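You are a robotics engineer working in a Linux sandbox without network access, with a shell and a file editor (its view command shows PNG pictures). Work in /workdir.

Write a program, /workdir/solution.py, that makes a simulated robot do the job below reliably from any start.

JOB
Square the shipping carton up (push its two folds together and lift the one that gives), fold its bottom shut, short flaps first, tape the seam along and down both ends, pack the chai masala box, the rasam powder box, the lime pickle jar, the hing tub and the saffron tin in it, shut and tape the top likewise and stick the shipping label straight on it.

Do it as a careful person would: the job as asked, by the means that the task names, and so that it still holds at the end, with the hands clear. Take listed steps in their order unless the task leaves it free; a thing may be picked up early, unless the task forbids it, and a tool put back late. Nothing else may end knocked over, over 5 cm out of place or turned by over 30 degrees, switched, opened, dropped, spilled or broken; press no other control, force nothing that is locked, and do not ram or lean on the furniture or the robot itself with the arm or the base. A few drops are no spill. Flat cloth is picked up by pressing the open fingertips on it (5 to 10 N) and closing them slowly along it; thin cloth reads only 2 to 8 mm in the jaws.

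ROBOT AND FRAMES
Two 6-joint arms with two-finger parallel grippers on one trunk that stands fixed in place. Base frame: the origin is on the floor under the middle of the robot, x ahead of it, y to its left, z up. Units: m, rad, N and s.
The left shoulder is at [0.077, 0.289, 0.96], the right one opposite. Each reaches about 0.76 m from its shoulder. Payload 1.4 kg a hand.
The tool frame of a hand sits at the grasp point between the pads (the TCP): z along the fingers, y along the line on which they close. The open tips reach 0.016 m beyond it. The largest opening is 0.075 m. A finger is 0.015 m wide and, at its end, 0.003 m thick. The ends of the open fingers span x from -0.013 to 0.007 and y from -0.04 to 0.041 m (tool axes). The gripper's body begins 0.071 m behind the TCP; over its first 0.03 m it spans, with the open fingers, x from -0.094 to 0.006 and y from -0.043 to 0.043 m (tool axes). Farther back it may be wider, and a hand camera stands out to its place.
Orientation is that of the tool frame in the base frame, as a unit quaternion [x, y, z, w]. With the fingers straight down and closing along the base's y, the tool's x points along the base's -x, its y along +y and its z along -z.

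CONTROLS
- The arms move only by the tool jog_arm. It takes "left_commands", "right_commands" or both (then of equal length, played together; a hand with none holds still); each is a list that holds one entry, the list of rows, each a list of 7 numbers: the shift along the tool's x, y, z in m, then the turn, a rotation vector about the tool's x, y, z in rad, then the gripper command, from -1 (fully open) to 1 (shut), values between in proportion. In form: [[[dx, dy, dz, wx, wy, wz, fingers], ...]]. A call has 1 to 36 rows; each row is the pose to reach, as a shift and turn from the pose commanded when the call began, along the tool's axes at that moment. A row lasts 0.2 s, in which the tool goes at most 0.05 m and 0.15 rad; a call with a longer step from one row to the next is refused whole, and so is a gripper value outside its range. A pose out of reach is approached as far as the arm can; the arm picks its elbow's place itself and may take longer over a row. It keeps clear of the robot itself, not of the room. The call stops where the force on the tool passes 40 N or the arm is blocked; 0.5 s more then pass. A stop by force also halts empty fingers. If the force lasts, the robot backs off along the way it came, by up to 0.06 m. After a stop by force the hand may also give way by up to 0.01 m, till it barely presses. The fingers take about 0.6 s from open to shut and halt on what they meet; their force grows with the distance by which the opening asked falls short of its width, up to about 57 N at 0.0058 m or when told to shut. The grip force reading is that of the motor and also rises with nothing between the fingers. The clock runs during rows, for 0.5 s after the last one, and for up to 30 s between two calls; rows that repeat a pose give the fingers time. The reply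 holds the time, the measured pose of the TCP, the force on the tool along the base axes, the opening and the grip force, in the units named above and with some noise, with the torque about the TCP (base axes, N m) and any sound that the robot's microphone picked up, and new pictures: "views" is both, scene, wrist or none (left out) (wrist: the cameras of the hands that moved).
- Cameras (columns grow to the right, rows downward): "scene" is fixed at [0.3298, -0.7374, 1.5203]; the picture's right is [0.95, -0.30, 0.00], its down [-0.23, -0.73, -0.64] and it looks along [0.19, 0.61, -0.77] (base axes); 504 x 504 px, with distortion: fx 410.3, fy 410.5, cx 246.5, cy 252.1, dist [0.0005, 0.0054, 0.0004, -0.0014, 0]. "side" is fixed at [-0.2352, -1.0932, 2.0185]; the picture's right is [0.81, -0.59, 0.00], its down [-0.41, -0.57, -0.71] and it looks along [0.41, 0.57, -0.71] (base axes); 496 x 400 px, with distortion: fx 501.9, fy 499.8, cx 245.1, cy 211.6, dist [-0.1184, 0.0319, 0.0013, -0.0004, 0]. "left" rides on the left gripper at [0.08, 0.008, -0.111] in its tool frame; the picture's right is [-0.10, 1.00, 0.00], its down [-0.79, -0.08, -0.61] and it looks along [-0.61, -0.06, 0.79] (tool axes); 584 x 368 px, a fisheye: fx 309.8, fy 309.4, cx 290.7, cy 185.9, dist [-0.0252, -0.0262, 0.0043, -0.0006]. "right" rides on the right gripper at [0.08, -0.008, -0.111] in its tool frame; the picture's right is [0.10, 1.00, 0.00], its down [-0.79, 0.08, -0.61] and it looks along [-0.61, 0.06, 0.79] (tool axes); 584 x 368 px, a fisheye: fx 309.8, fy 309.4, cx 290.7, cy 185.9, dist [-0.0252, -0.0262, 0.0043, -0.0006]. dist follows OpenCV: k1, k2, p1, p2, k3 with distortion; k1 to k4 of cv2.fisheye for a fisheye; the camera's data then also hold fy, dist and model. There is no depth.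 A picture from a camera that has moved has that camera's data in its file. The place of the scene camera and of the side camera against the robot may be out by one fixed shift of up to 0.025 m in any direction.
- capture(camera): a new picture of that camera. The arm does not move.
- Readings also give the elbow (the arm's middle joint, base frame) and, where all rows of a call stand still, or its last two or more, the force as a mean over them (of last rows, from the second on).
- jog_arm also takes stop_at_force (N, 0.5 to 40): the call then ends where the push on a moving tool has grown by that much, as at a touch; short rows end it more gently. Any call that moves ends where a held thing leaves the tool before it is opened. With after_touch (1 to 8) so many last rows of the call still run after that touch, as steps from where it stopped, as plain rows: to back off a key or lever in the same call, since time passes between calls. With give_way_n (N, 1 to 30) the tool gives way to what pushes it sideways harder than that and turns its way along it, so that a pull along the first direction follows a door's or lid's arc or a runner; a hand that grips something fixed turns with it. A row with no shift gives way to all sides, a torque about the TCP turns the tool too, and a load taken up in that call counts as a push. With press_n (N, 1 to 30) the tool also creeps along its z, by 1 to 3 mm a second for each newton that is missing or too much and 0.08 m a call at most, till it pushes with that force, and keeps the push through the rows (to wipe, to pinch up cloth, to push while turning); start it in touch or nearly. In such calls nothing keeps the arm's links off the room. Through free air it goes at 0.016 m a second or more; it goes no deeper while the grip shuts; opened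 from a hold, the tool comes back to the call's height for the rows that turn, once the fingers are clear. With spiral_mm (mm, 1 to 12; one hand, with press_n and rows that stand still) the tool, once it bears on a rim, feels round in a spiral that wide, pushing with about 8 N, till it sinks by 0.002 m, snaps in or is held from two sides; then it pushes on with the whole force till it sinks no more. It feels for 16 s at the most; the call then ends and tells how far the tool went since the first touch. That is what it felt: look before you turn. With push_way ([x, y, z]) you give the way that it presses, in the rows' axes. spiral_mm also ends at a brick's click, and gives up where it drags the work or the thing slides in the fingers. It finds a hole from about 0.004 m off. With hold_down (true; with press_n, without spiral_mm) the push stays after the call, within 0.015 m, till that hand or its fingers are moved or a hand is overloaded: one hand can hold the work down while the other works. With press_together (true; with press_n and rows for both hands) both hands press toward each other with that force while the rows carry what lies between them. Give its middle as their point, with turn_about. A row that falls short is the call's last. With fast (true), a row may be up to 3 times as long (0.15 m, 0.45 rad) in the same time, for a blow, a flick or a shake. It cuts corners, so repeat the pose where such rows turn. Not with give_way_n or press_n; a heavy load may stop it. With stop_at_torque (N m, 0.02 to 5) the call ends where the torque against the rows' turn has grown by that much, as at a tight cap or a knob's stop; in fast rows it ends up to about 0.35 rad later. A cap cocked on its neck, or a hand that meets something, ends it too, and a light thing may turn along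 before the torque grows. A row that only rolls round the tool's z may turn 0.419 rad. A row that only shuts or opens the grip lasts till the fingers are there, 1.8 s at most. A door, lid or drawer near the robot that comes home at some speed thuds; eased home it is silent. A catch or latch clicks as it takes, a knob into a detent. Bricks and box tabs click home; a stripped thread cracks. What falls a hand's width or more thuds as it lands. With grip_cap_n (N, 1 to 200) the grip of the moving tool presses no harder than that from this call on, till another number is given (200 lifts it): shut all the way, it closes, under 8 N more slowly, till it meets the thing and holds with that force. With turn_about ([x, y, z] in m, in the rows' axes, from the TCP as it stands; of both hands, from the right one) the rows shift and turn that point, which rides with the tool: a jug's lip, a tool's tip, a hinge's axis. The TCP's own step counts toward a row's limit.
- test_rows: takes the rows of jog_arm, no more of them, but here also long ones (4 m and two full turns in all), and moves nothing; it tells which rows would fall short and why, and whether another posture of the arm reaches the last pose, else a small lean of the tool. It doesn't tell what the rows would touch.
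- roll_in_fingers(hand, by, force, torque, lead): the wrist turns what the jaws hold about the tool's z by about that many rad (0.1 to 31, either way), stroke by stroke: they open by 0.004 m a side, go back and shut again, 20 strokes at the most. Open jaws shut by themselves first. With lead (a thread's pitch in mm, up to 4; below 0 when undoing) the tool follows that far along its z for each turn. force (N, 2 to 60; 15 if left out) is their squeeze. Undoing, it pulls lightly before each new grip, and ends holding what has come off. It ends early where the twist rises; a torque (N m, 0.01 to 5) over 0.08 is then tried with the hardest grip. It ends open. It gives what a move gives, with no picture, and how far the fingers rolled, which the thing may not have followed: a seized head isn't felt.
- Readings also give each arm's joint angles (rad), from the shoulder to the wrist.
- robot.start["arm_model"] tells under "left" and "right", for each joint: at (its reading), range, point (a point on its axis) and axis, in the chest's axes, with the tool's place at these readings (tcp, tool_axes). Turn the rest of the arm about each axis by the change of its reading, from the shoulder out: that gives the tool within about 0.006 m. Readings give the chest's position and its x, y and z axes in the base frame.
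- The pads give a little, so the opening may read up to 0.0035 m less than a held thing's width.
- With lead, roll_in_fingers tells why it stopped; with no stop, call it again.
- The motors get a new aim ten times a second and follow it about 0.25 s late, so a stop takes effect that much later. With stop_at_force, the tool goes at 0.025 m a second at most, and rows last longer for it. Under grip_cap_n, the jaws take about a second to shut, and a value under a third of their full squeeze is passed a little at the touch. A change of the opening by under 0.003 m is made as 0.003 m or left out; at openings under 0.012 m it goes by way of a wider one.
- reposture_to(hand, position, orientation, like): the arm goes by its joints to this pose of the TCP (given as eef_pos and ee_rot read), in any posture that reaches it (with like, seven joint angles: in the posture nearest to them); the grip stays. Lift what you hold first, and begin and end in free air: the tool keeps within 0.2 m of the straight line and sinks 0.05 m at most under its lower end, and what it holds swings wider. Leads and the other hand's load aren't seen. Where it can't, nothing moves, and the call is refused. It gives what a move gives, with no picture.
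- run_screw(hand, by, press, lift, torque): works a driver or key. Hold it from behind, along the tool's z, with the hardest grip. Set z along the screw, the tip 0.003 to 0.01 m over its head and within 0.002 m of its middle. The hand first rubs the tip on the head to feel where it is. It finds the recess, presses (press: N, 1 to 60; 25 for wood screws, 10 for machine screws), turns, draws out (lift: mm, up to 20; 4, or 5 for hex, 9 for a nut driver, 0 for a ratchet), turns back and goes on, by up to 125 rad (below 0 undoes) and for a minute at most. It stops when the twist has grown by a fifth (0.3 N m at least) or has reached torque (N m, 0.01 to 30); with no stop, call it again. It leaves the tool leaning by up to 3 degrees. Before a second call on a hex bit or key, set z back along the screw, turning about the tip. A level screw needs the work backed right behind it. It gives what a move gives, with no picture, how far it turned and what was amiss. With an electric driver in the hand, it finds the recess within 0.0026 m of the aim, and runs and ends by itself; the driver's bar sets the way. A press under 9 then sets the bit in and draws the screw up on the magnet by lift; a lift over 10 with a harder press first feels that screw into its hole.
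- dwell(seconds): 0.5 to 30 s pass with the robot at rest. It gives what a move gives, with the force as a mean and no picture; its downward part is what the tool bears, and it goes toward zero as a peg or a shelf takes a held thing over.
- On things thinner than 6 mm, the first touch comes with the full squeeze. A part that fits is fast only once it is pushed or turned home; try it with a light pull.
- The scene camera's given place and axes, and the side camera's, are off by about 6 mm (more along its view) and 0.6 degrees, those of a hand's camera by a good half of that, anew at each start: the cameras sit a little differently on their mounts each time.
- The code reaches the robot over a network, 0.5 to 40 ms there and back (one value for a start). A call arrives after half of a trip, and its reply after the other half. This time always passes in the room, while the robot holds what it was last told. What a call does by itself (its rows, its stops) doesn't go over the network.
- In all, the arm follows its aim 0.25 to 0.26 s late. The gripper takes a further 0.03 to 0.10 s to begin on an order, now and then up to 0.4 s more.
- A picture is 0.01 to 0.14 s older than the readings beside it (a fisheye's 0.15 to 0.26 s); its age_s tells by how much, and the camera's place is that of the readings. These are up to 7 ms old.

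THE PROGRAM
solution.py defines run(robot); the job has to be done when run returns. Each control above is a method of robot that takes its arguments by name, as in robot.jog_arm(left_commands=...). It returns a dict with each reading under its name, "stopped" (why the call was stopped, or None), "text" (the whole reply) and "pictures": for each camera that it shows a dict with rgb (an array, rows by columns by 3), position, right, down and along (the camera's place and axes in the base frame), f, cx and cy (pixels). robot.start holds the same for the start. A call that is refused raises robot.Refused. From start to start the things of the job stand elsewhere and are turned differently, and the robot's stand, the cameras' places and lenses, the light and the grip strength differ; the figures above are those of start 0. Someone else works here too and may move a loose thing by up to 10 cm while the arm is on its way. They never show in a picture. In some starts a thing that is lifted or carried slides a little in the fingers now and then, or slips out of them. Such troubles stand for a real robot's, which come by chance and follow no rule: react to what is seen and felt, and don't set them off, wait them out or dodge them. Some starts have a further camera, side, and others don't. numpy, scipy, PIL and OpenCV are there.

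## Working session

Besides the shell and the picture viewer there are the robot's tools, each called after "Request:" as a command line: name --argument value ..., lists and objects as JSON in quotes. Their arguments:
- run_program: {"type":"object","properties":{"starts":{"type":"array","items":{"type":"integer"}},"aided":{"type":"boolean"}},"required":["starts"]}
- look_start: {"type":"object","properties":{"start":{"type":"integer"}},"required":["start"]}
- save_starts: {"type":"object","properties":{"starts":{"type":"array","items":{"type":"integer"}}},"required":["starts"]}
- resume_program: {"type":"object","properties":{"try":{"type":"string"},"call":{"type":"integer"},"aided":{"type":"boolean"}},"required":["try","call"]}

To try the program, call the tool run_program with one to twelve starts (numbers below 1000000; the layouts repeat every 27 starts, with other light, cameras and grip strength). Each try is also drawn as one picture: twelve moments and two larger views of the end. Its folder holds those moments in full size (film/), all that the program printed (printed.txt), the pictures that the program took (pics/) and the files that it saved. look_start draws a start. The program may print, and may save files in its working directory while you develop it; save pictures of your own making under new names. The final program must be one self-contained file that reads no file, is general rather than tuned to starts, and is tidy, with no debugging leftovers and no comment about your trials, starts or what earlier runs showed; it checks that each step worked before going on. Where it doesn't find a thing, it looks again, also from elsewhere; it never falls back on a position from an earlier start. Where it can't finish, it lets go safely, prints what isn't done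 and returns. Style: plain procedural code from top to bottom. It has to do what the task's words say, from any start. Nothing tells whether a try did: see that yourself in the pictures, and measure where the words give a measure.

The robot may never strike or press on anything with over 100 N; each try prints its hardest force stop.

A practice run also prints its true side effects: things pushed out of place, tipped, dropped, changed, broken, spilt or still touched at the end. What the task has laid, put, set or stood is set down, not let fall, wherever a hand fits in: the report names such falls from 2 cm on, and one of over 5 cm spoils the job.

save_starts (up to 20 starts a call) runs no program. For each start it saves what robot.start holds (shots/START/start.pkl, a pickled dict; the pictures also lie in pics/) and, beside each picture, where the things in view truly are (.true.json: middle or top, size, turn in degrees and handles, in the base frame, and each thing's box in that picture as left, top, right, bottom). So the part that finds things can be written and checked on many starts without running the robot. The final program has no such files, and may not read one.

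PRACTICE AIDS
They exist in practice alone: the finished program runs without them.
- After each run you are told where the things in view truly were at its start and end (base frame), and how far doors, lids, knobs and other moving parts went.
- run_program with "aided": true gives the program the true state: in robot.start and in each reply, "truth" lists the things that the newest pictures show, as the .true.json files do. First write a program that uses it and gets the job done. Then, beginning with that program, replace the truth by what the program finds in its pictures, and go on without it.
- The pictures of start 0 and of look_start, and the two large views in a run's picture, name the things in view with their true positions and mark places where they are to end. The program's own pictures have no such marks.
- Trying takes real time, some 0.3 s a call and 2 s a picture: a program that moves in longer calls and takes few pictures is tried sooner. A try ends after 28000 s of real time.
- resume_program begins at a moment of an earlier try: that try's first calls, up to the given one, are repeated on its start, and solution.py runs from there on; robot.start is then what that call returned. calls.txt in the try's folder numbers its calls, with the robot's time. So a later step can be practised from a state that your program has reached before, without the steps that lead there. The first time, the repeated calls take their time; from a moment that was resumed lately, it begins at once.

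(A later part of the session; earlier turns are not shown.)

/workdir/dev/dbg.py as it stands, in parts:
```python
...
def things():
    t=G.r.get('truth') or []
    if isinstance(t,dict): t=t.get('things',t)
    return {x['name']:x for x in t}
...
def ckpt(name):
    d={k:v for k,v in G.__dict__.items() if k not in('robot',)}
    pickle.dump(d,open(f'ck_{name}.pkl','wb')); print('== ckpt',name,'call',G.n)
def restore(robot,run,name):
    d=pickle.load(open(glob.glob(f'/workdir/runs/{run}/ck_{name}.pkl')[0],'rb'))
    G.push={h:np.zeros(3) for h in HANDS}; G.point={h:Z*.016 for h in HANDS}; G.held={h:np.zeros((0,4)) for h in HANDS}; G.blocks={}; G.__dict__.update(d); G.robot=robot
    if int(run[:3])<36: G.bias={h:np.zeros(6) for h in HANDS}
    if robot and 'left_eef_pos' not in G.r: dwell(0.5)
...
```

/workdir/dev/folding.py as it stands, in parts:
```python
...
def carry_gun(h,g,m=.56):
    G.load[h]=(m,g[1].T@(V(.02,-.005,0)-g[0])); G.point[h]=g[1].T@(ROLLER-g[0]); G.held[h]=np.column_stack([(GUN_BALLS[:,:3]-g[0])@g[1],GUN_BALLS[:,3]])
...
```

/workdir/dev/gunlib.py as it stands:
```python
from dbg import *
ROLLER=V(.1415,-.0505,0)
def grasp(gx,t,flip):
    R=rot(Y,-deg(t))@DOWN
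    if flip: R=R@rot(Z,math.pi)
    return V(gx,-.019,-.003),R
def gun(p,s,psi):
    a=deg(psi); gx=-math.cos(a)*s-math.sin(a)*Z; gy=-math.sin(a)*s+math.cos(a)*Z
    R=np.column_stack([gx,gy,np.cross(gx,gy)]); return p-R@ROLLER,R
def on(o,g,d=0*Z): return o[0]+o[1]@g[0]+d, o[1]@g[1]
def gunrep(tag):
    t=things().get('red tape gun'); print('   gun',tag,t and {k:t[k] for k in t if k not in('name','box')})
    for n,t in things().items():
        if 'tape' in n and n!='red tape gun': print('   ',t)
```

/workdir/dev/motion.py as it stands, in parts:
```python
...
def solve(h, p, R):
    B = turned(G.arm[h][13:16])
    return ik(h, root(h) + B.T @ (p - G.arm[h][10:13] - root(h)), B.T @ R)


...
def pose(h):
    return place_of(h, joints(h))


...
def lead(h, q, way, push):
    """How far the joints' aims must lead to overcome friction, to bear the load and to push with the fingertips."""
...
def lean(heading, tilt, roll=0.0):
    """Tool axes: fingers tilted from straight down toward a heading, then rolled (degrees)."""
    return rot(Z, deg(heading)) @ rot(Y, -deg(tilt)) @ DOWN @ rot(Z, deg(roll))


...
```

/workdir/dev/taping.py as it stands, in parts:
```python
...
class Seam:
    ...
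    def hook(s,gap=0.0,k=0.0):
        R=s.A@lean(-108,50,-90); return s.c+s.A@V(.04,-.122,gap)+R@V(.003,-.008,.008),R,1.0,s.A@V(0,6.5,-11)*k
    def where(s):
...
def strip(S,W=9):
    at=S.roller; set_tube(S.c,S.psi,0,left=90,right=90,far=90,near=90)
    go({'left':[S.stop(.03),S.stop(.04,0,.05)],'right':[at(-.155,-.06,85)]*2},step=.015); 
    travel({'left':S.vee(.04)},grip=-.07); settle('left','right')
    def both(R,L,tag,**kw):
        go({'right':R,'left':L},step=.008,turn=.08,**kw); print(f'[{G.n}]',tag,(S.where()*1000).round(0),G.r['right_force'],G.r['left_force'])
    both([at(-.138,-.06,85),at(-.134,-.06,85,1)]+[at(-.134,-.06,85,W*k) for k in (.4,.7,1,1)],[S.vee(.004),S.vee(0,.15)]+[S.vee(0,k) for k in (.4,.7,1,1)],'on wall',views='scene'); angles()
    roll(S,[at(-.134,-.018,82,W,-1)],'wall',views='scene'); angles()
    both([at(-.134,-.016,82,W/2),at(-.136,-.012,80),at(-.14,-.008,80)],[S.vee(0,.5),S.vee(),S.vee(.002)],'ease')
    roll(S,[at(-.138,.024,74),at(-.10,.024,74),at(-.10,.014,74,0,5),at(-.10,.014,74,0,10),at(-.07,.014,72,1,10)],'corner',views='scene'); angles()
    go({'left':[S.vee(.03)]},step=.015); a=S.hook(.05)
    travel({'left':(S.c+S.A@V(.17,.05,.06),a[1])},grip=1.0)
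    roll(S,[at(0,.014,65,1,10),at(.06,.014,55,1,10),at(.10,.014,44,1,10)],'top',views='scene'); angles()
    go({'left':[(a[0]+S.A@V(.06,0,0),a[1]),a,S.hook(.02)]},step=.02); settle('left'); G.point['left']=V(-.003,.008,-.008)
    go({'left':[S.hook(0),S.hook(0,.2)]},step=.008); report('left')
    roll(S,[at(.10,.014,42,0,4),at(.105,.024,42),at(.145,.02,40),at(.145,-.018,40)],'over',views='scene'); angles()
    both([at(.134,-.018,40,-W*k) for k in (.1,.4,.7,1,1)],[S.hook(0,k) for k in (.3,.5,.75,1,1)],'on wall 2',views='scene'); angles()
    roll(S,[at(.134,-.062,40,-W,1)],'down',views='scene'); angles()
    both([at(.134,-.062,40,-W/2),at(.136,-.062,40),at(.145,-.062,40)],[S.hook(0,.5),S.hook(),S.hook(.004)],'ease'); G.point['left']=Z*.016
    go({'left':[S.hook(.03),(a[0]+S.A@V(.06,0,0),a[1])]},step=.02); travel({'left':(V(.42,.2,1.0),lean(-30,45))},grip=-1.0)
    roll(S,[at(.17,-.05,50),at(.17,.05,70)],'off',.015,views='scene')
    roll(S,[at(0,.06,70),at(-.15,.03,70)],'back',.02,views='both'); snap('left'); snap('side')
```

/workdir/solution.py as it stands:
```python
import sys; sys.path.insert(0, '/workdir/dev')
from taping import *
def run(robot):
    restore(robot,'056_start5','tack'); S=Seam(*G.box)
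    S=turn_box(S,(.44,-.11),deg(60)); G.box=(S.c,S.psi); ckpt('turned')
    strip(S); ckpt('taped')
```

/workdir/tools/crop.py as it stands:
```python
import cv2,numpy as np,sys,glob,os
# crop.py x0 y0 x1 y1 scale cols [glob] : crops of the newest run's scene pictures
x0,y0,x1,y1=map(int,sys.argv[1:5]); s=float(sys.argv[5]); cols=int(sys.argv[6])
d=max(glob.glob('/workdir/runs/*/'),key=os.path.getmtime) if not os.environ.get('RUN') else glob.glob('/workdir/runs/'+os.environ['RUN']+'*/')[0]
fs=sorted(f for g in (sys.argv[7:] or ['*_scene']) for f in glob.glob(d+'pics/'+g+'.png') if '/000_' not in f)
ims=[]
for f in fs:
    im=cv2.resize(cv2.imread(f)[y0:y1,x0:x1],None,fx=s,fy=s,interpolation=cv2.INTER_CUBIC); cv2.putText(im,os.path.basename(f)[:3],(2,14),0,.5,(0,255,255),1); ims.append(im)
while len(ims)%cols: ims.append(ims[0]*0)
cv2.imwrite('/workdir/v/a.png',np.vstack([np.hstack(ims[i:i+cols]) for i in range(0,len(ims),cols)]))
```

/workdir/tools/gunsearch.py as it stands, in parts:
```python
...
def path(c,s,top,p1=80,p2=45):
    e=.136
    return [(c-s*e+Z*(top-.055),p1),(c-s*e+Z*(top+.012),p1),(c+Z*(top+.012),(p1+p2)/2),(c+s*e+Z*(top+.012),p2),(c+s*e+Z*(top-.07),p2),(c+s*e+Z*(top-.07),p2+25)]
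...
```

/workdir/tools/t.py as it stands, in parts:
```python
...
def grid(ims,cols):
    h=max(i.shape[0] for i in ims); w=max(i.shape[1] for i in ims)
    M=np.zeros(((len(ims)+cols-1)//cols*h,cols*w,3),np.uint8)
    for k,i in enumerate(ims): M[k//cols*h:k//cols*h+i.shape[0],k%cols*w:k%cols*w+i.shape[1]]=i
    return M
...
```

View /workdir/v/a.png

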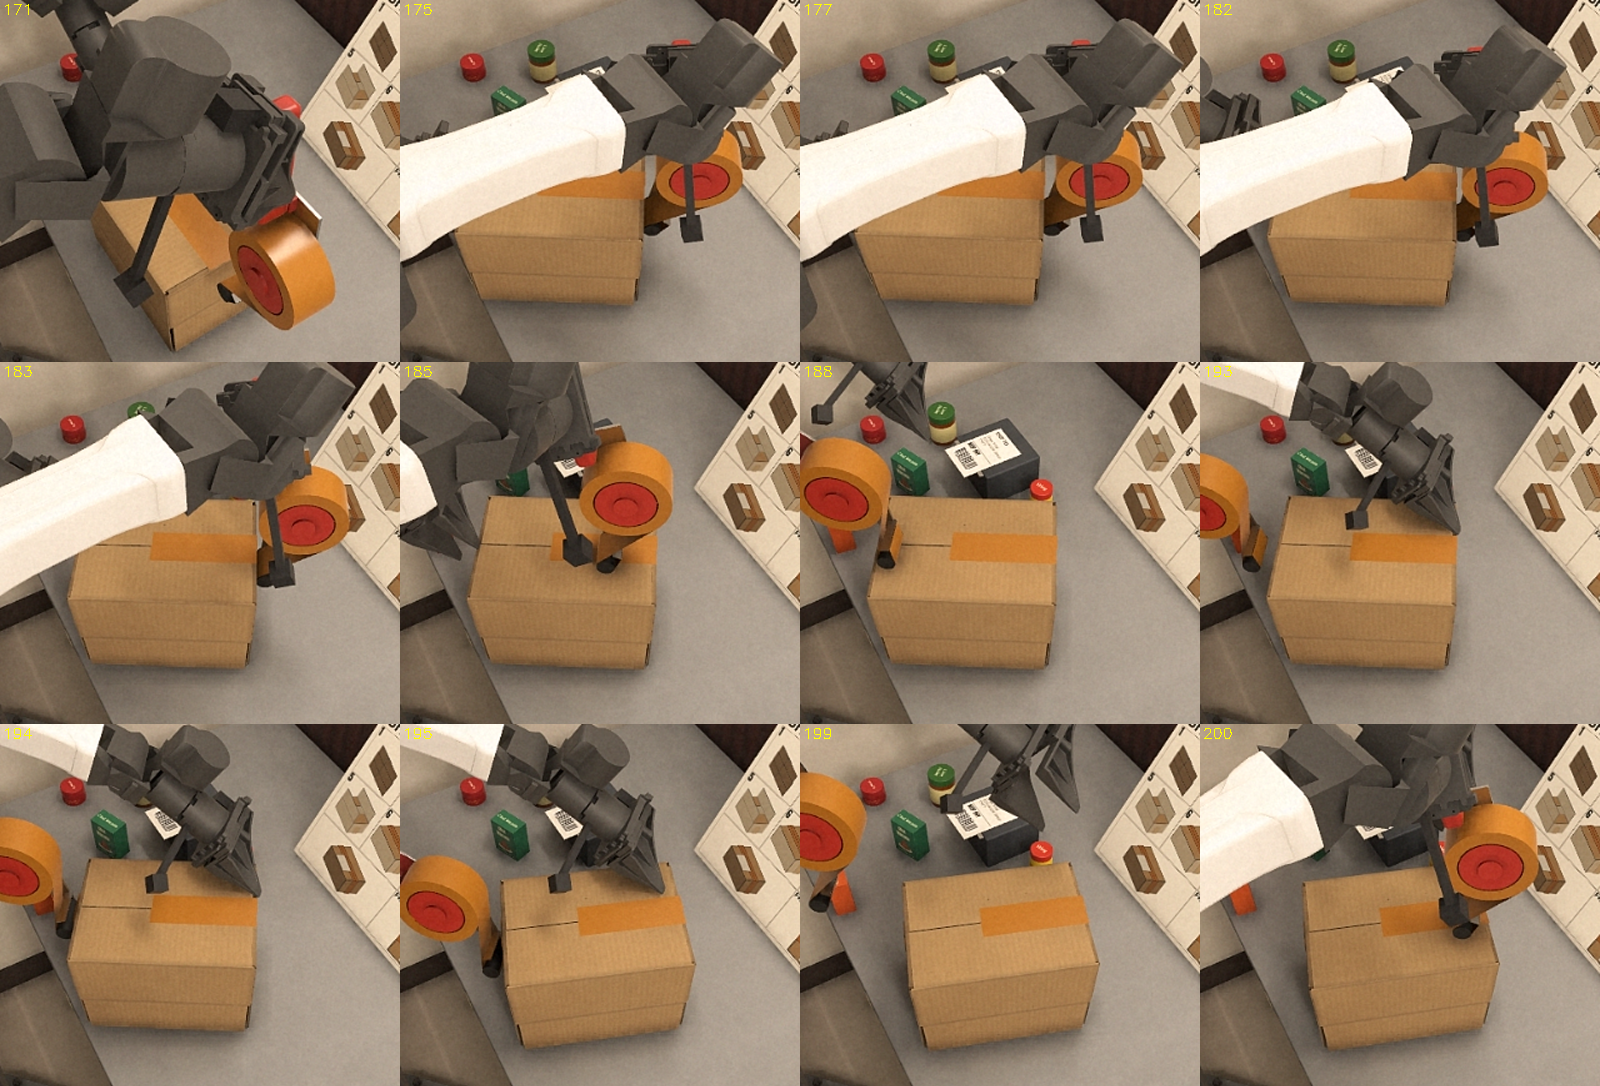

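```bash
cd /workdir; for r in 051 054 055; do echo "=== $r"; cat runs/${r}_start5/solution.py | tail -n +3 | cut -c1-220; grep -v "back B=" runs/${r}_start5/printed.txt | cut -c1-150; done; echo; head -12 runs/056_start5/printed.txt | cut -c1-150
```

```text
=== 051
def run(robot):
    restore(robot,'050_start5','gun'); h='right'; g=G.g; c,psi=G.box; A=rot(Z,psi); s=A@Y
    carry_gun(h,g,.42)
    def at(u,z,ps,F=(0,0)): return (*on(gun(c+A@V(0,u,z),s,ps),g),1.0,s*F[0]+Z*F[1])
    def step(L,tag,st=.008):
        do({h:L},tag,st,turn=.08); gunrep(tag)
        p,R=pose(h); print('   roller',(A.T@(p+R@G.point[h]-c)).round(3))
        print([l for l in G.r['text'].split('\n') if 'sound' in l.lower() or 'hear' in l.lower()], list(things()))
    step([at(-.16,-.055,85)]*2,'near'); settle(h)
    step([at(-.134,-.055,85),at(-.134,-.055,85,(3,0)),at(-.134,-.055,85,(6,0)),at(-.134,-.055,85,(6,0))],'touch')
    step([at(-.134,-.005,85,(6,2))],'up')
    step([at(-.130,.008,80,(5,-3)),at(-.12,.014,75,(3,-6)),at(-.08,.014,75,(3,-8))],'corner')
    snap('side')
    step([at(-.03,.014,80,(3,-8))],'top')
    snap('side')
[123 292s]  r p [ 0.468 -0.311  1.086] err [ 4. -3. 19.] rot [ 1.2 -3.7 -0.3] F [3.9, -1.3, -1.4] w 0.0219 58.9
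   gun near {'centre': [0.465, -0.335, 1.03], 'size': [0.307, 0.125, 0.058], 'yaw': -61.0, 'tilt': 92, 'foot_top_z': [0.872, 1.188], 'handles': [[0.46
   roller [ 0.016 -0.16  -0.036]
[] ['shipping carton', 'chai masala box', 'shipping carton inside', 'rasam powder box', 'lime pickle jar', 'hing tub', 'saffron tin', 'shipping label'
[126 296s]  r p [ 0.464 -0.28   1.068] err [2. 2. 1.] rot [ 1.8 -0.6  0.3] F [3.9, -5.8, -1.2] w 0.0219 59.1
   gun touch {'centre': [0.46, -0.308, 1.012], 'size': [0.307, 0.125, 0.058], 'yaw': -104.0, 'tilt': 89, 'foot_top_z': [0.854, 1.17], 'handles': [[0.4
   roller [ 0.005 -0.126 -0.054]
[] ['shipping carton', 'chai masala box', 'shipping carton inside', 'rasam powder box', 'lime pickle jar', 'hing tub', 'saffron tin', 'shipping label'
   note 127 ['heard: rip, rip']
[127 298s]  r p [ 0.465 -0.275  1.14 ] err [ 3.  7. 22.] rot [ 3.4 -3.9  0.1] F [-1.9, -5.3, -7.0] w 0.0219 58.6
   gun up {'centre': [0.464, -0.302, 1.082], 'size': [0.307, 0.125, 0.058], 'yaw': -52.0, 'tilt': 92, 'foot_top_z': [0.925, 1.24], 'handles': [[0.459,
   roller [ 0.018 -0.117  0.019]
['heard: rip, rip'] ['shipping carton', 'shipping carton inside', 'rasam powder box', 'lime pickle jar', 'hing tub', 'saffron tin', 'shipping label', 
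   note 128 ['heard: rip, rip']
[128 302s]  r p [ 0.453 -0.18   1.145] err [-3. 14.  9.] rot [ 5.8 -1.8  2. ] F [-2.2, -3.3, -2.9] w 0.0219 59.0
   gun corner {'centre': [0.452, -0.209, 1.092], 'size': [0.307, 0.125, 0.058], 'yaw': -82.0, 'tilt': 91, 'foot_top_z': [0.93, 1.255], 'handles': [[0.
   roller [ 0.006 -0.046  0.022]
['heard: rip, rip'] ['shipping carton', 'chai masala box', 'shipping carton inside', 'rasam powder box', 'lime pickle jar', 'hing tub', 'saffron tin',
   note 130 ['heard: rip']
[130 303s]  r p [ 0.45  -0.147  1.145] err [-3. 14.  8.] rot [ 5.3 -1.3  1.7] F [-1.3, -4.1, -2.4] w 0.0219 58.7
   gun top {'centre': [0.449, -0.172, 1.09], 'size': [0.307, 0.125, 0.058], 'yaw': -85.0, 'tilt': 90, 'foot_top_z': [0.931, 1.249], 'handles': [[0.446
   roller [0.003 0.002 0.022]
['heard: rip'] ['shipping carton', 'chai masala box', 'shipping carton inside', 'rasam powder box', 'hing tub', 'shipping label', 'shipping carton lef
=== 054
def run(robot):
    restore(robot,'050_start5','gun'); h='right'; g=G.g; c,psi=G.box; A=rot(Z,psi); s=A@Y
    carry_gun(h,g,.33)
    def at(u,z,ps,F=(0,0)): return (*on(gun(c+A@V(0,u,z),s,ps),g),1.0,s*F[0]+Z*F[1])
    def step(L,tag,st=.008):
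        do({h:L},tag,st,turn=.08)
        p,R=pose(h); r=A.T@(p+R@G.point[h]-c); print('   roller',r.round(3)); return r
    pr=lambda z,F=0,u=.085,g=-1: press_pose('left',c,psi,u,0,z,-Z*F,g=g,a=54)
    go({h:[at(-.16,-.055,85)]*2}); settle(h)
    go({h:[at(-.134,-.055,85),at(-.134,-.055,85,(3,0)),at(-.134,-.055,85,(6.5,0)),at(-.134,-.055,85,(6.5,0))]},step=.008)
    step([at(-.134,-.005,85,(6.5,2)),at(-.132,.008,85,(5,2))],'up')
    if 'rip' not in G.r['text']: return
    r=step([at(-.12,.016,85,(3,-2)),at(-.10,.014,85,(2,-6)),at(-.08,.014,85,(1,-7)),at(-.02,.014,85,(1,-7))],'corner')
    if r[1]<-.05: return
    ckpt('half')
    do({'left':[pr(.004,0),pr(.02,0,.18)]},'left off')
    do({'left':[pr(-.035,0,.18),pr(-.035,0,.125),pr(-.035,0,.05)]},'pushed')
    go({'left':[pr(-.04,0,.1),pr(.06,0,.15)]}); travel({'left':(V(.3,.33,1.0),lean(10,30))})
    c,psi,sk=tube(); print(c,psi,sk); A=rot(Z,psi); s=A@Y; G.box=(c,psi)
    ckpt('moved')
    if c[1]>-.18: return
    step([at(.09,.014,60,(0,-6)),at(.11,.014,42,(0,-5))],'top')
    step([at(.125,.012,40,(0,-2)),at(.136,0,40,(0,0)),at(.13,-.01,40,(0,0)),at(.10,-.055,40)],'down',.005)
    snap('left')
    step([at(.09,-.055,65)],'cut',.005)
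    step([at(.12,-.02,70),at(.12,.05,70),at(0,.1,80)],'away',.015)
    snap('left')
   note 127 ['heard: rip']
[127 298s]  r p [ 0.46  -0.253  1.149] err [-2. 27. 19.] rot [ 8.3 -3.   2.4] F [-4.0, 0.2, -9.1] w 0.0219 58.6
   roller [ 0.011 -0.078  0.031]
   note 128 ['heard: rip, rip']
[128 302s]  r p [ 0.448 -0.168  1.14 ] err [-6.  0.  4.] rot [ 1.1 -0.2  0.6] F [-2.4, -3.1, -2.6] w 0.0219 59.0
   roller [-0.005 -0.016  0.018]
== ckpt half call 128
[129 305s]  l p [0.43  0.066 0.95 ] err [-6.  8. -7.] rot [3.1 1.7 0.9] F [5.9, -1.4, 1.0] w 0.0751 0.1
   note 130 ['heard: rip']
[130 309s]  l p [ 0.44  -0.051  0.883] err [ -4.  20. -18.] rot [3.9 2.6 1.9] F [-6.4, 7.5, 1.2] w 0.0751 0.1
[ 0.461  -0.1895  0.927 ] 0.10659036605323868 0.0034906585039887086
== ckpt moved call 134
   note 135 ['heard: snap, rip, rip, rip']
[135 321s]  r p [0.44  0.046 1.101] err [1. 4. 7.] rot [ 2.5 -1.1  0.9] F [-2.4, -9.3, -4.9] w 0.0219 58.9
   roller [0.007 0.121 0.016]
   !! reach right 0 -0.034 [1.07 1.03 0.24 1.36 2.76 0.09] [0.4371 0.0624 1.0875]
   !! reach right 1 -0.073 [1.08 1.06 0.24 1.36 2.77 0.12] [0.4359 0.0733 1.0755]
[136 326s]  r p [0.439 0.043 1.031] err [-1.  6. 11.] rot [ 2.2 -1.8  1. ] F [1.3, 10.5, -2.3] w 0.0219 58.6
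   roller [ 0.008  0.111 -0.049]
[138 331s]  r p [ 0.449 -0.043  1.075] err [ 0.  4. 14.] rot [ 2.  -2.4  0.6] F [2.5, 6.2, -1.9] w 0.0219 59.0
   roller [ 0.01   0.099 -0.042]
   note 139 ['heard: snap']
[139 335s]  r p [ 0.453 -0.194  1.235] err [-11.  -7.  12.] rot [ 0.8 -1.3 -0.2] F [0.5, 0.7, -7.4] w 0.0219 59.3
   roller [-0.007 -0.004  0.112]
=== 055
import builtins
def run(robot):
    restore(robot,'054_start5','half'); h='right'; g=G.g; c,psi=G.box; A=rot(Z,psi); s=A@Y
    def at(u,z,ps,F=(0,0),v=0): return (*on(gun(c+A@V(v,u,z),s,ps),g),1.0,s*F[0]+Z*F[1])
    def step(L,tag,st=.008,**kw):
        pr=builtins.print; builtins.print=lambda *a,**k:None
        go({h:L},step=st,turn=.08,**kw); builtins.print=pr
        p,R=pose(h); r=A.T@(p+R@G.point[h]-c); t=[l for l in G.r['text'].split('\n') if 'heard' in l]
        print(tag,(r*1000).round(0),round(G.r[h+'_force'][2]),*t); return 'snap' in G.r['text']
    def restart(u=-.09,F=7):
        step([at(u+.05,.07,85),at(u,.05,85)],'lift',.02,views='scene')
        step([at(u,.014,85),at(u,.014,85,(0,-F)),at(u,.014,85,(0,-F)),at(u+.03,.014,85,(1,-F))],'restart')
    for ps in (78,70,62,55):
        if step([at(-.02,.014,ps,(1,-7))],f'psi{ps}'): break
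    restart()
    for ps in (95,105,115,125,135,145):
        if step([at(-.06,.014,ps,(1,-7))],f'psi{ps}'): break
    restart()
    for v in (.01,.02,.03,.04):
        if step([at(-.06+v/2,.014,85,(1,-7),v)],f'v{v}'): break
    restart()
    for z in (.014,.022,.03,.038,.046,.06,.08):
        if step([at(-.06,z,85)],f'z{z}'): break
    restart(-.11)
    for i,F in enumerate((5,4,3,2,1,0)):
        if step([at(-.08+i*.018,.014,85,(1,-F)),at(-.062+i*.018,.014,85,(1,-F))],f'F{F}',views='scene'): break
    step([at(0,.08,85)],'end',.02,views='scene')
psi78 [ -4. -10.  18.] -3 heard: rip
psi70 [-2. -7. 18.] -2
psi62 [ 3. -3. 17.] -2
psi55 [ 4. -0. 16.] -2
lift [ -3. -89.  56.] 0 heard: snap
restart [ -4. -55.  18.] -2 heard: rip
psi95 [ -4. -54.  17.] 6
psi105 [ -7. -55.  17.] 3
psi115 [ -7. -55.  17.] 5
psi125 [ -5. -56.  16.] 4
psi135 [ -4. -57.  16.] 4
psi145 [  3. -61.  18.] 5 heard: snap
lift [ -3. -90.  57.] 0 heard: rip
restart [ -7. -59.  18.] -2
v0.01 [  1. -49.  18.] -2
v0.02 [ 11. -42.  17.] 1
v0.03 [ 21. -35.  17.] -2 heard: rip
v0.04 [ 30. -31.  17.] -1
lift [ -4. -90.  54.] 0
restart [ -5. -57.  18.] -2
z0.014 [ -3. -59.  19.] -8
z0.022 [ -3. -59.  30.] -8
z0.03 [ -3. -59.  38.] -8
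z0.038 [ -3. -59.  44.] -9
z0.046 [ -3. -59.  54.] -9
z0.06 [ -2. -58.  70.] -9
z0.08 [ -3. -58.  89.] -10
lift [  -1. -109.   59.] 1 heard: snap
restart [ -5. -76.  18.] -1
F5 [ -7. -55.  18.] -4
F4 [ -5. -36.  19.] -4
F3 [ -5. -17.  19.] -6
F2 [-5.  3. 19.] -8
F1 [-5. 23. 20.] -10
F0 [-1. 43. 24.] -10
end [ 3.  2. 95.] -9

   note 126 ['heard: rip, rip']
[126] tack [-7.  0. 15.] [1.6, -1.1, 6.5]
   note 127 ['heard: rip']
[127] cut [ 17. -19.  46.] [-2.1, -1.6, 11.5]
   note 128 ['heard: snap']
[128] off [  -4. -165.   43.] [4.2, -1.0, 0.8]
[129 310s] left off back B=90 back wall=90 front B=90 left B=90 left T=-0 left wall=90 right B=90 carton:[0.361, -0.139, 0.876] yaw -86.0 tilt 90
[129 310s]  l p [ 0.441 -0.027  0.959] err [-1.  9. -7.] rot [2.6 0.9 1.1] F [-1.0, 1.6, -3.3] w 0.0751 0.0
== ckpt tack call 129
[133 320s] turned back B=90 back wall=90 front B=90 left B=90 left T=-0 left wall=90 right B=90 carton:[0.376, -0.185, 0.876] yaw -42.0 tilt 90
[133 320s]  l p [ 0.325 -0.035  0.885] err [-10.   6. -10.] rot [ 2.5  2.3 -0.3] F [-4.1, 6.1, 0.9] w 0.0751 0.0
[133 320s]  r p [ 0.548 -0.222  1.075] err [-7.  1.  8.] rot [ 2.1  0.8 -0.2] F [-6.2, -1.0, -8.7] w 0.0219 59.1
```

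```bash
cd /workdir; ls runs/058_start5/pics/*.png runs/058_start5/film; python3 - <<'E'
import cv2,numpy as np,glob
d='runs/058_start5/pics/'
def c(f,x0,y0,x1,y1,s): return cv2.resize(cv2.imread(f)[y0:y1,x0:x1],None,fx=s,fy=s,interpolation=cv2.INTER_CUBIC)
import sys; sys.path.insert(0,'tools')
from t import grid
ims=[c(d+'183_scene.png',240,170,360,290,4),c(d+'185_scene.png',190,150,310,270,4),c(d+'188_scene.png',90,150,210,270,4),c(glob.glob(d+'*_side.png')[-1],180,80,340,240,3)]
ims+=[cv2.imread(sorted(glob.glob(d+'*_left.png'))[-1])[:,50:530],cv2.imread(sorted(glob.glob(d+'*_right.png'))[-1])[:,50:530]]
cv2.imwrite('v/a.png',grid(ims,3))
E
```

```text
runs/058_start5/pics/171_scene.png
runs/058_start5/pics/175_scene.png
runs/058_start5/pics/176_side.png
runs/058_start5/pics/177_scene.png
runs/058_start5/pics/182_scene.png
runs/058_start5/pics/183_scene.png
runs/058_start5/pics/185_scene.png
runs/058_start5/pics/188_scene.png
runs/058_start5/pics/193_scene.png
runs/058_start5/pics/194_scene.png
runs/058_start5/pics/195_scene.png
runs/058_start5/pics/199_scene.png
runs/058_start5/pics/200_right.png
runs/058_start5/pics/200_scene.png
runs/058_start5/pics/201_left.png
runs/058_start5/pics/202_side.png

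runs/058_start5/film:
00_284s.png
01_299s.png
02_320s.png
03_320s.png
04_330s.png
05_332s.png
06_350s.png
07_360s.png
08_362s.png
09_364s.png
10_376s.png
11_376s.png
```

View /workdir/v/a.png

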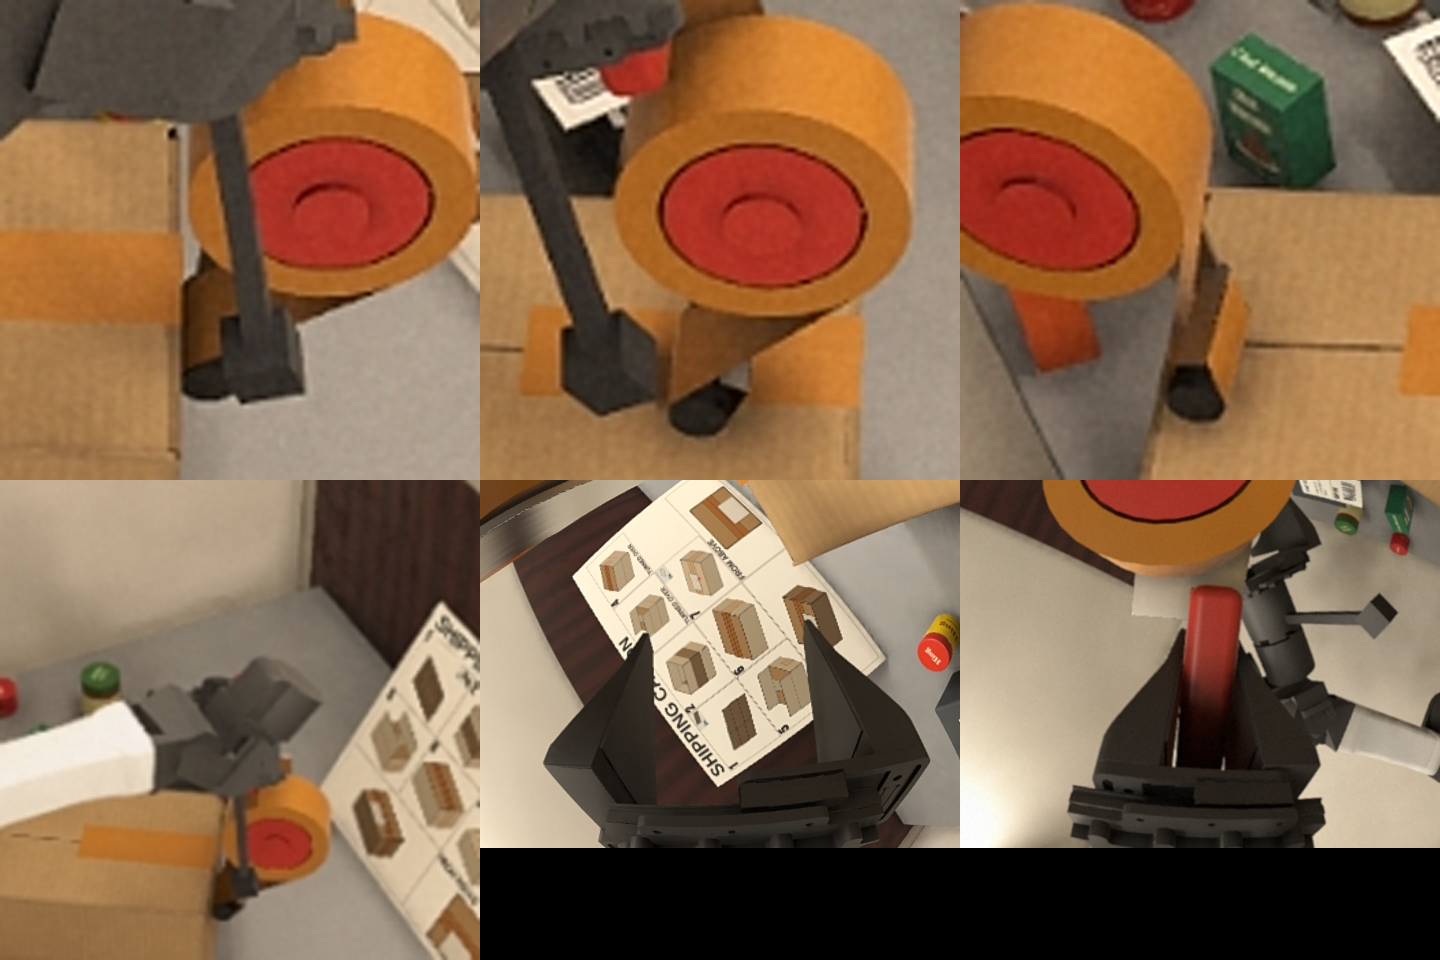

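```bash
cd /workdir; RUN=055 python3 tools/crop.py 130 130 340 330 1.5 5; cp v/a.png v/b.png; RUN=054 python3 tools/crop.py 110 110 360 350 1.25 5; ls runs/054_start5/pics/*.png runs/055_start5/pics/*.png | xargs -n1 basename | tr '\n' ' '
```

```text
162_right.png 162_scene.png 167_scene.png 168_scene.png 169_scene.png 170_scene.png 173_side.png 174_scene.png 175_scene.png 176_scene.png 177_left.png 178_scene.png 179_scene.png 180_left.png 169_scene.png 174_scene.png 182_scene.png 188_scene.png 197_scene.png 199_scene.png 200_scene.png 201_scene.png 202_scene.png 203_scene.png 204_scene.png 205_scene.png 
```

View /workdir/v/b.png

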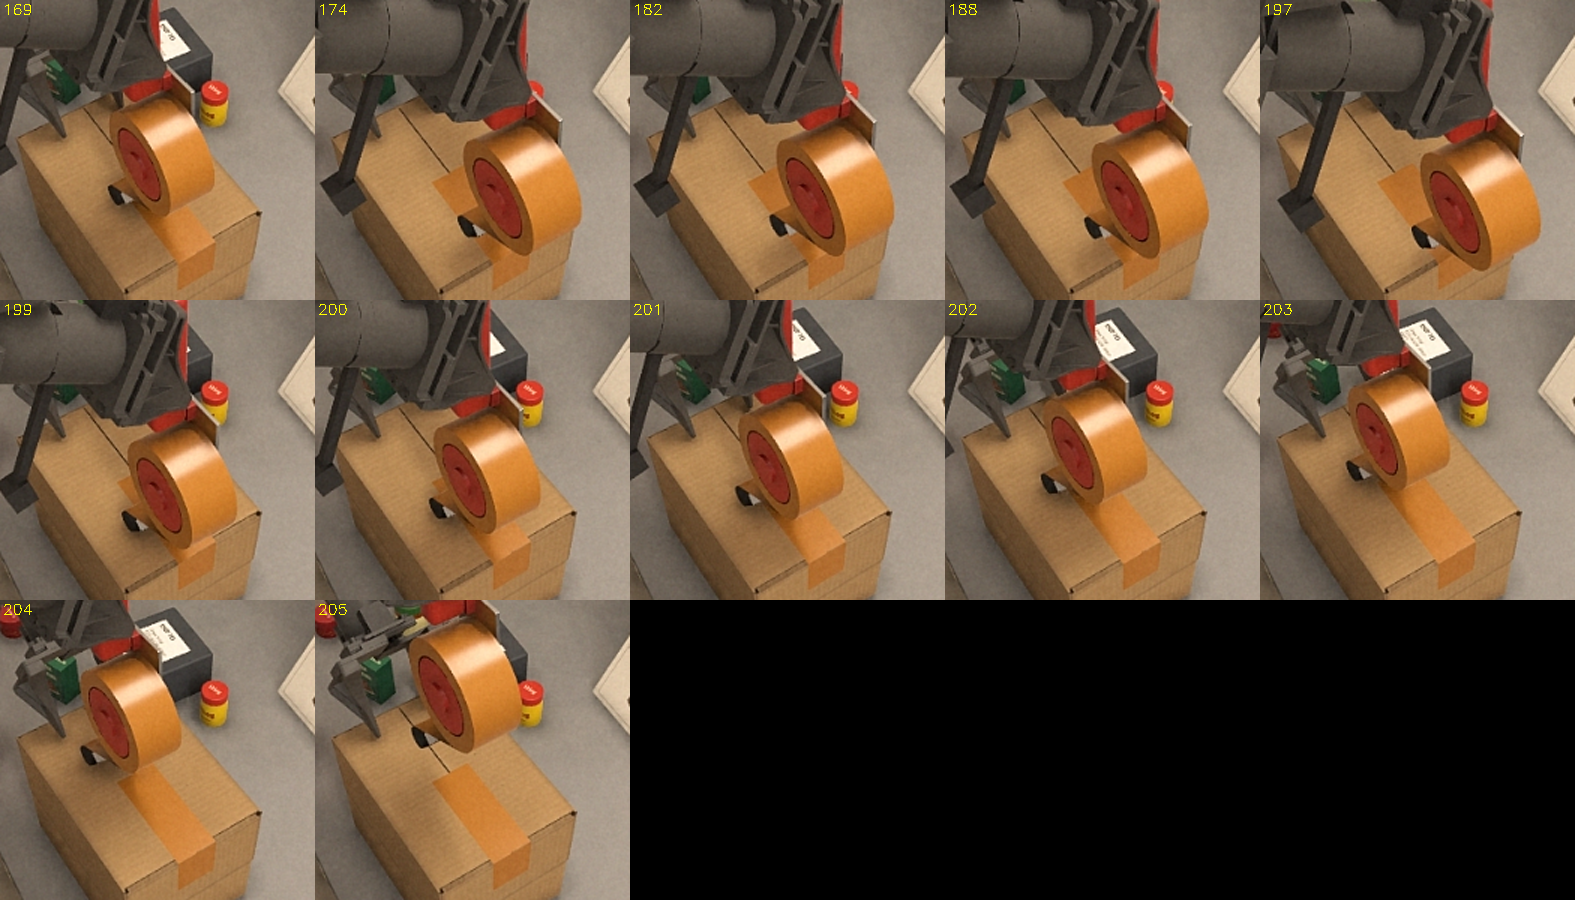

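View /workdir/v/a.png

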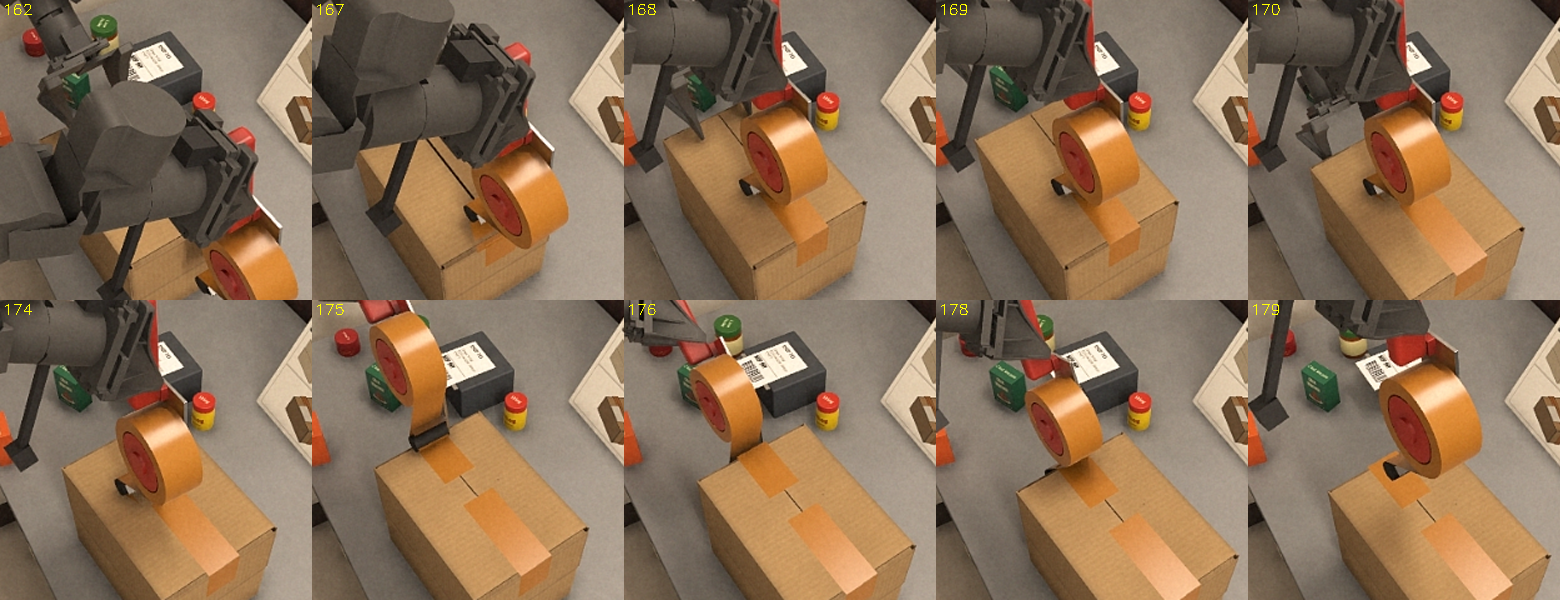

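```bash
cd /workdir; cat >> dev/gunlib.py <<'E'
def gunerr(tag=''):
    t=things().get('red tape gun')
    if not t: print('   no gun',tag); return
    p,R=pose('right'); Rg=R@G.g[1].T; o=p-Rg@G.g[0]
    d=V(*t['centre'])-V(*t['handles'][0][:3]) if t.get('handles') else None
    print('   gun',tag,'true-model (gun axes) mm',(Rg.T@(V(*t['centre'])-o)*1000).round(0),'tilt',t['tilt'],round(math.degrees(math.acos(Rg[2,2])),1),'yaw',t['yaw'],round(math.degrees(math.atan2(Rg[1,0],Rg[0,0])),1),'pitch',round(math.degrees(math.asin(-Rg[2,0]))),'handle',d is not None and (Rg.T@d*1000).round(0))
E
python3 - <<'E'
import sys; sys.path.insert(0,'/workdir/dev')
from taping import *
for r,n in (('050_start5','gun'),('054_start5','half'),('054_start5','moved'),('056_start5','tack'),('056_start5','turned'),('058_start5','turned'),('058_start5','taped')):
    restore(None,r,n); gunerr(r+n)
print(things().get('red tape gun'))
E
```

```text
   gun 050_start5gun true-model (gun axes) mm [6. 2. 5.] tilt 93 94.9 yaw -53.0 -36.7 pitch 84 handle [94. 18.  3.]
   gun 054_start5half true-model (gun axes) mm [4. 1. 3.] tilt 89 90.3 yaw -102.0 -80.7 pitch 86 handle [92. 18.  4.]
   gun 054_start5moved true-model (gun axes) mm [4. 1. 3.] tilt 88 90.2 yaw -105.0 -82.2 pitch 86 handle [92. 18.  3.]
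   gun 056_start5tack true-model (gun axes) mm [5. 3. 6.] tilt 88 91.1 yaw -109.0 -70.4 pitch 86 handle [93. 19.  5.]
   gun 056_start5turned true-model (gun axes) mm [4. 1. 7.] tilt 88 91.1 yaw -69.0 -20.8 pitch 87 handle [93. 18.  5.]
   gun 058_start5turned true-model (gun axes) mm [5. 0. 7.] tilt 88 91.2 yaw -57.0 -10.6 pitch 87 handle [93. 18.  6.]
   gun 058_start5taped true-model (gun axes) mm [ 6. -3.  7.] tilt 86 88.6 yaw -47.0 -37.6 pitch 71 handle [93. 17.  5.]
{'name': 'red tape gun', 'centre': [0.551, -0.193, 1.097], 'size': [0.307, 0.125, 0.058], 'yaw': -47.0, 'tilt': 86, 'foot_top_z': [0.93, 1.264], 'handles': [[0.517, -0.162, 1.18]]}
```

```bash
cd /workdir; cat >> dev/gunlib.py <<'E'
def gunfix():
    """dev: corrects the grip model by the truth (gun nose down)"""
    t=things().get('red tape gun'); p,R=pose('right'); Rg=R@G.g[1].T
    d=deg(t['tilt'])-math.acos(Rg[2,2]); Rg=Rg@rot(Y,d); o=V(*t['centre'])
    G.g=(Rg.T@(p-o),Rg.T@R)
E
python3 - <<'E'
s=open('/workdir/dev/taping.py').read()
s=s.replace("R=s.A@lean(-108,50,-90); return s.c+s.A@V(.04,-.122,gap)+R@V(.003,-.008,.008),R,1.0,s.A@V(0,6.5,-11)*k","R=s.A@lean(-108,46,-90); return s.c+s.A@V(.045,-.122,gap)+R@V(.003,-.008,.01),R,1.0,s.A@V(0,5,-7.5)*k")
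s=s.replace("a=S.hook(.05)","a=S.hook(.035)").replace("(a[0]+S.A@V(.06,0,0),a[1])","(a[0]+S.A@V(.05,.05,0),a[1])").replace("W=9","W=7")
s=s.replace("G.r['left_force'])","G.r['left_force']); gunerr()")
open('/workdir/dev/taping.py','w').write(s)
import sys; sys.path.insert(0,'/workdir/dev')
from taping import *
restore(None,'058_start5','turned'); gunfix(); gunerr(); S=Seam(*G.box); G.point['left']=V(-.003,.008,-.008)
for e in (S.hook(0,1),S.hook(.035)):
    q,m=solve('left',*e[:2]); l=lead('left',q,np.zeros(6),S.hook(0,1)[3]); print(m,l,np.linalg.norm(fk('left',q+l)[0]-fk('left',q)[0]))
E
cat > solution.py <<'E'
import sys; sys.path.insert(0, '/workdir/dev')
from taping import *
def run(robot):
    restore(robot,'058_start5','turned'); S=Seam(*G.box); gunfix(); carry_gun('right',G.g,.36)
    strip(S); ckpt('taped')
E
```

```text
   gun  true-model (gun axes) mm [0. 0. 0.] tilt 88 88.0 yaw -57.0 -62.5 pitch 86 handle [93. 18.  0.]
0.14915835381639764 [ 0.0061  0.0562  0.0434  0.1909  0.0081 -0.0344] 0.09144154122210991
-0.08844581817659569 [ 0.0061  0.0534  0.0404  0.1909  0.0081 -0.0344] 0.0864967449036172
```

Request:
resume_program --try "058_start5" --call 135 --aided true

```text
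start 5: the program ran to its end; ended at 378 s after 25 calls; force stops 0; side effects: order gun is still touched; picture: runs/059_start5/film.png
truly, at the start (base frame, m): shipping carton middle [0.478, -0.105, 0.742], turned -90.0 degrees; chai masala box middle [0.479, 0.19, 0.777], turned -68.0 degrees; shipping carton inside top [0.433, -0.105, 0.828], turned -90.0 degrees; rasam powder box middle [0.333, 0.112, 0.777], turned 81.0 degrees; lime pickle jar middle [0.588, 0.282, 0.775], turned -138.0 degrees; hing tub middle [0.658, 0.027, 0.771], turned -71.0 degrees; saffron tin middle [0.469, 0.352, 0.758], turned 96.0 degrees; shipping label middle [0.603, 0.14, 0.815], turned -90.0 degrees; shipping carton left bottom flap middle [0.388, -0.07, 0.749], turned to 0.0 degrees (shut 90.0, open 0.0); shipping carton front bottom flap middle [0.384, -0.105, 0.742], turned to 0.0 degrees (shut 90.0, open 0.0); shipping carton left wall middle [0.478, -0.07, 0.749], turned to 2.0 degrees (shut 90.0, open 0.0); shipping carton back bottom flap middle [0.384, -0.275, 0.752], turned to 0.0 degrees (shut 90.0, open 0.0); shipping carton right bottom flap middle [0.388, -0.31, 0.745], turned to -0.0 degrees (shut 90.0, open 0.0); shipping carton back wall middle [0.478, -0.275, 0.752], turned to 178.0 degrees (shut 90.0, open 0.0); label feeder middle [0.629, 0.14, 0.777], turned -90.0 degrees; shipping carton left top flap middle [0.568, -0.07, 0.749], turned to 0.0 degrees (shut 90.0, open 0.0)
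truly, at the end (base frame, m): shipping carton middle [0.396, -0.187, 0.876], turned -21.0 degrees; chai masala box middle [0.479, 0.19, 0.777], turned -68.0 degrees; shipping carton inside top [0.427, -0.106, 0.921], turned -21.0 degrees; rasam powder box middle [0.322, 0.137, 0.777], turned 82.0 degrees; lime pickle jar middle [0.588, 0.282, 0.775], turned -138.0 degrees; hing tub middle [0.658, 0.027, 0.771], turned -71.0 degrees; saffron tin middle [0.469, 0.352, 0.758], turned 96.0 degrees; shipping label middle [0.603, 0.14, 0.815], turned -90.0 degrees; red tape gun middle [0.555, -0.186, 1.103], turned -36.0 degrees; shipping carton right bottom flap middle [0.501, -0.135, 0.923], turned to 89.8 degrees (shut 90.0, open 0.0); shipping carton front bottom flap middle [0.412, -0.147, 0.927], turned to 90.1 degrees (shut 90.0, open 0.0); shipping carton back bottom flap middle [0.445, -0.066, 0.927], turned to 90.1 degrees (shut 90.0, open 0.0); shipping carton back wall middle [0.46, -0.026, 0.876], turned to 90.5 degrees (shut 90.0, open 0.0); shipping carton right wall middle [0.542, -0.151, 0.876], turned to 89.5 degrees (shut 90.0, open 0.0); shipping carton left bottom flap middle [0.355, -0.078, 0.923], turned to 89.8 degrees (shut 90.0, open 0.0); shipping carton left wall middle [0.315, -0.062, 0.876], turned to 89.5 degrees (shut 90.0, open 0.0)
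truly, parts that move: shipping carton left bottom flap turns from 90 (shut) to 0 (open) degrees: 0 at the start, 0 to 90 on the way, 89.8 at the end; shipping carton front bottom flap turns from 90 (shut) to 0 (open) degrees: 0 at the start, 0 to 90.3 on the way, 90.1 at the end; shipping carton left wall turns from 90 (shut) to 0 (open) degrees: 2 at the start, 2 to 89.5 on the way, 89.5 at the end; shipping carton back bottom flap turns from 90 (shut) to 0 (open) degrees: 0 at the start, 0 to 90.2 on the way, 90.1 at the end; shipping carton right bottom flap turns from 90 (shut) to 0 (open) degrees: -0 at the start, -0 to 90 on the way, 89.8 at the end; shipping carton back wall turns from 90 (shut) to 0 (open) degrees: 178 at the start, 90.5 to 178 on the way, 90.5 at the end; shipping carton left top flap turns from 90 (shut) to 0 (open) degrees: 0 at the start, 0 to 0 on the way, -0 at the end; shipping carton front top flap turns from 90 (shut) to 0 (open) degrees: 0.5 at the start, 0.5 to 0.7 on the way, 0.7 at the end
176, 0.876] yaw -33.0 tilt 90
   note 141 ['heard: rip']
[141] wall [  -4. -126.  -11.] [7.1, -3.4, -6.2]
[141 332s]  back B=90 back wall=90 front B=90 front T=1 left B=90 left T=-0 left wall=90 right B=90 carton:[0.385, -0.176, 0.877] yaw -33.0 tilt 90
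[142] ease [  -1. -138.   -0.] [-7.4, 0.9, -8.1] [1.7, -1.4, -1.3]
   gun  true-model (gun axes) mm [-0. -1. -0.] tilt 91 90.9 yaw -28.0 -27.0 pitch 80 handle [93. 19.  1.]
   note 143 ['heard: rip, rip']
[143] corner [-10. -62.  11.] [5.0, -1.4, 6.6]
[143 338s]  back B=90 back wall=90 front B=90 left B=90 left T=-0 left wall=90 right B=90 carton:[0.385, -0.176, 0.876] yaw -33.0 tilt 90
   note 146 ['heard: rip, rip, rip, rip, rip']
[146] top [-2. 99. 12.] [1.6, -0.4, 6.0]
[146 349s]  back B=90 back T=0 back wall=90 front B=90 left B=90 left wall=90 right B=90 carton:[0.385, -0.176, 0.876] yaw -33.0 tilt 90
   !! reach left 1 -0.088 [0.6  1.24 0.24 0.88 1.37 1.38] [ 0.5678 -0.1385  0.9608]
   !! reach left 2 -0.042 [0.6  1.27 0.24 0.85 1.37 1.38] [ 0.5678 -0.1385  0.9458]
   stopped: stopped in row 3 (left hand): the arm was blocked (hand on something outside); the commanded pose is now the measured one []
[150 356s]  l p [ 0.567 -0.14   0.93 ] err [-1. -2.  5.] rot [ 0.  -1.  -0.3] F [3.4, -2.6, 5.4] w 0.0 45.0
[151] over [ -1. 148. -23.] [0.6, -0.4, -1.3]
[151 360s]  back B=90 back T=-2 back wall=90 front B=90 right B=90 right T=0 right wall=90 carton:[0.382, -0.18, 0.876] yaw -35.0 tilt 90
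   stopped: stopped in row 6 (left hand): the arm was blocked (hand on something outside); the commanded pose is now the measured one []
[152] on wall 2 [ -7. 128. -24.] [-1.1, 0.7, -1.8] [4.1, -4.5, 2.8]
   gun  true-model (gun axes) mm [-0. -7. -4.] tilt 88 87.9 yaw -33.0 -33.1 pitch 39 handle [94. 19.  1.]
[152 362s]  back B=90 back T=-1 back wall=90 front B=90 right B=90 right T=0 right wall=90 carton:[0.386, -0.189, 0.876] yaw -32.0 tilt 90
[153] down [-25. 108. -58.] [-3.7, 1.4, -2.7]
[153 364s]  back B=90 back T=-1 back wall=90 front B=90 right B=90 right T=0 right wall=90 carton:[0.404, -0.208, 0.876] yaw -28.0 tilt 90
[154] ease [ -5. 134. -57.] [2.0, -4.7, -4.6] [-2.7, 1.7, 0.2]
   gun  true-model (gun axes) mm [ 1. -6. -4.] tilt 91 90.4 yaw -34.0 -33.5 pitch 39 handle [93. 19.  0.]
   !! reach left 0 -0.072 [0.6  1.25 0.24 0.87 1.37 1.38] [ 0.5678 -0.1385  0.9558]
[157] off [ -0. 168.  55.] [-2.2, -3.1, -8.6]
   note 158 ['heard: snap']
[158] back [ -11. -149.   28.] [-6.7, 0.3, -9.8]
== ckpt taped call 160
```

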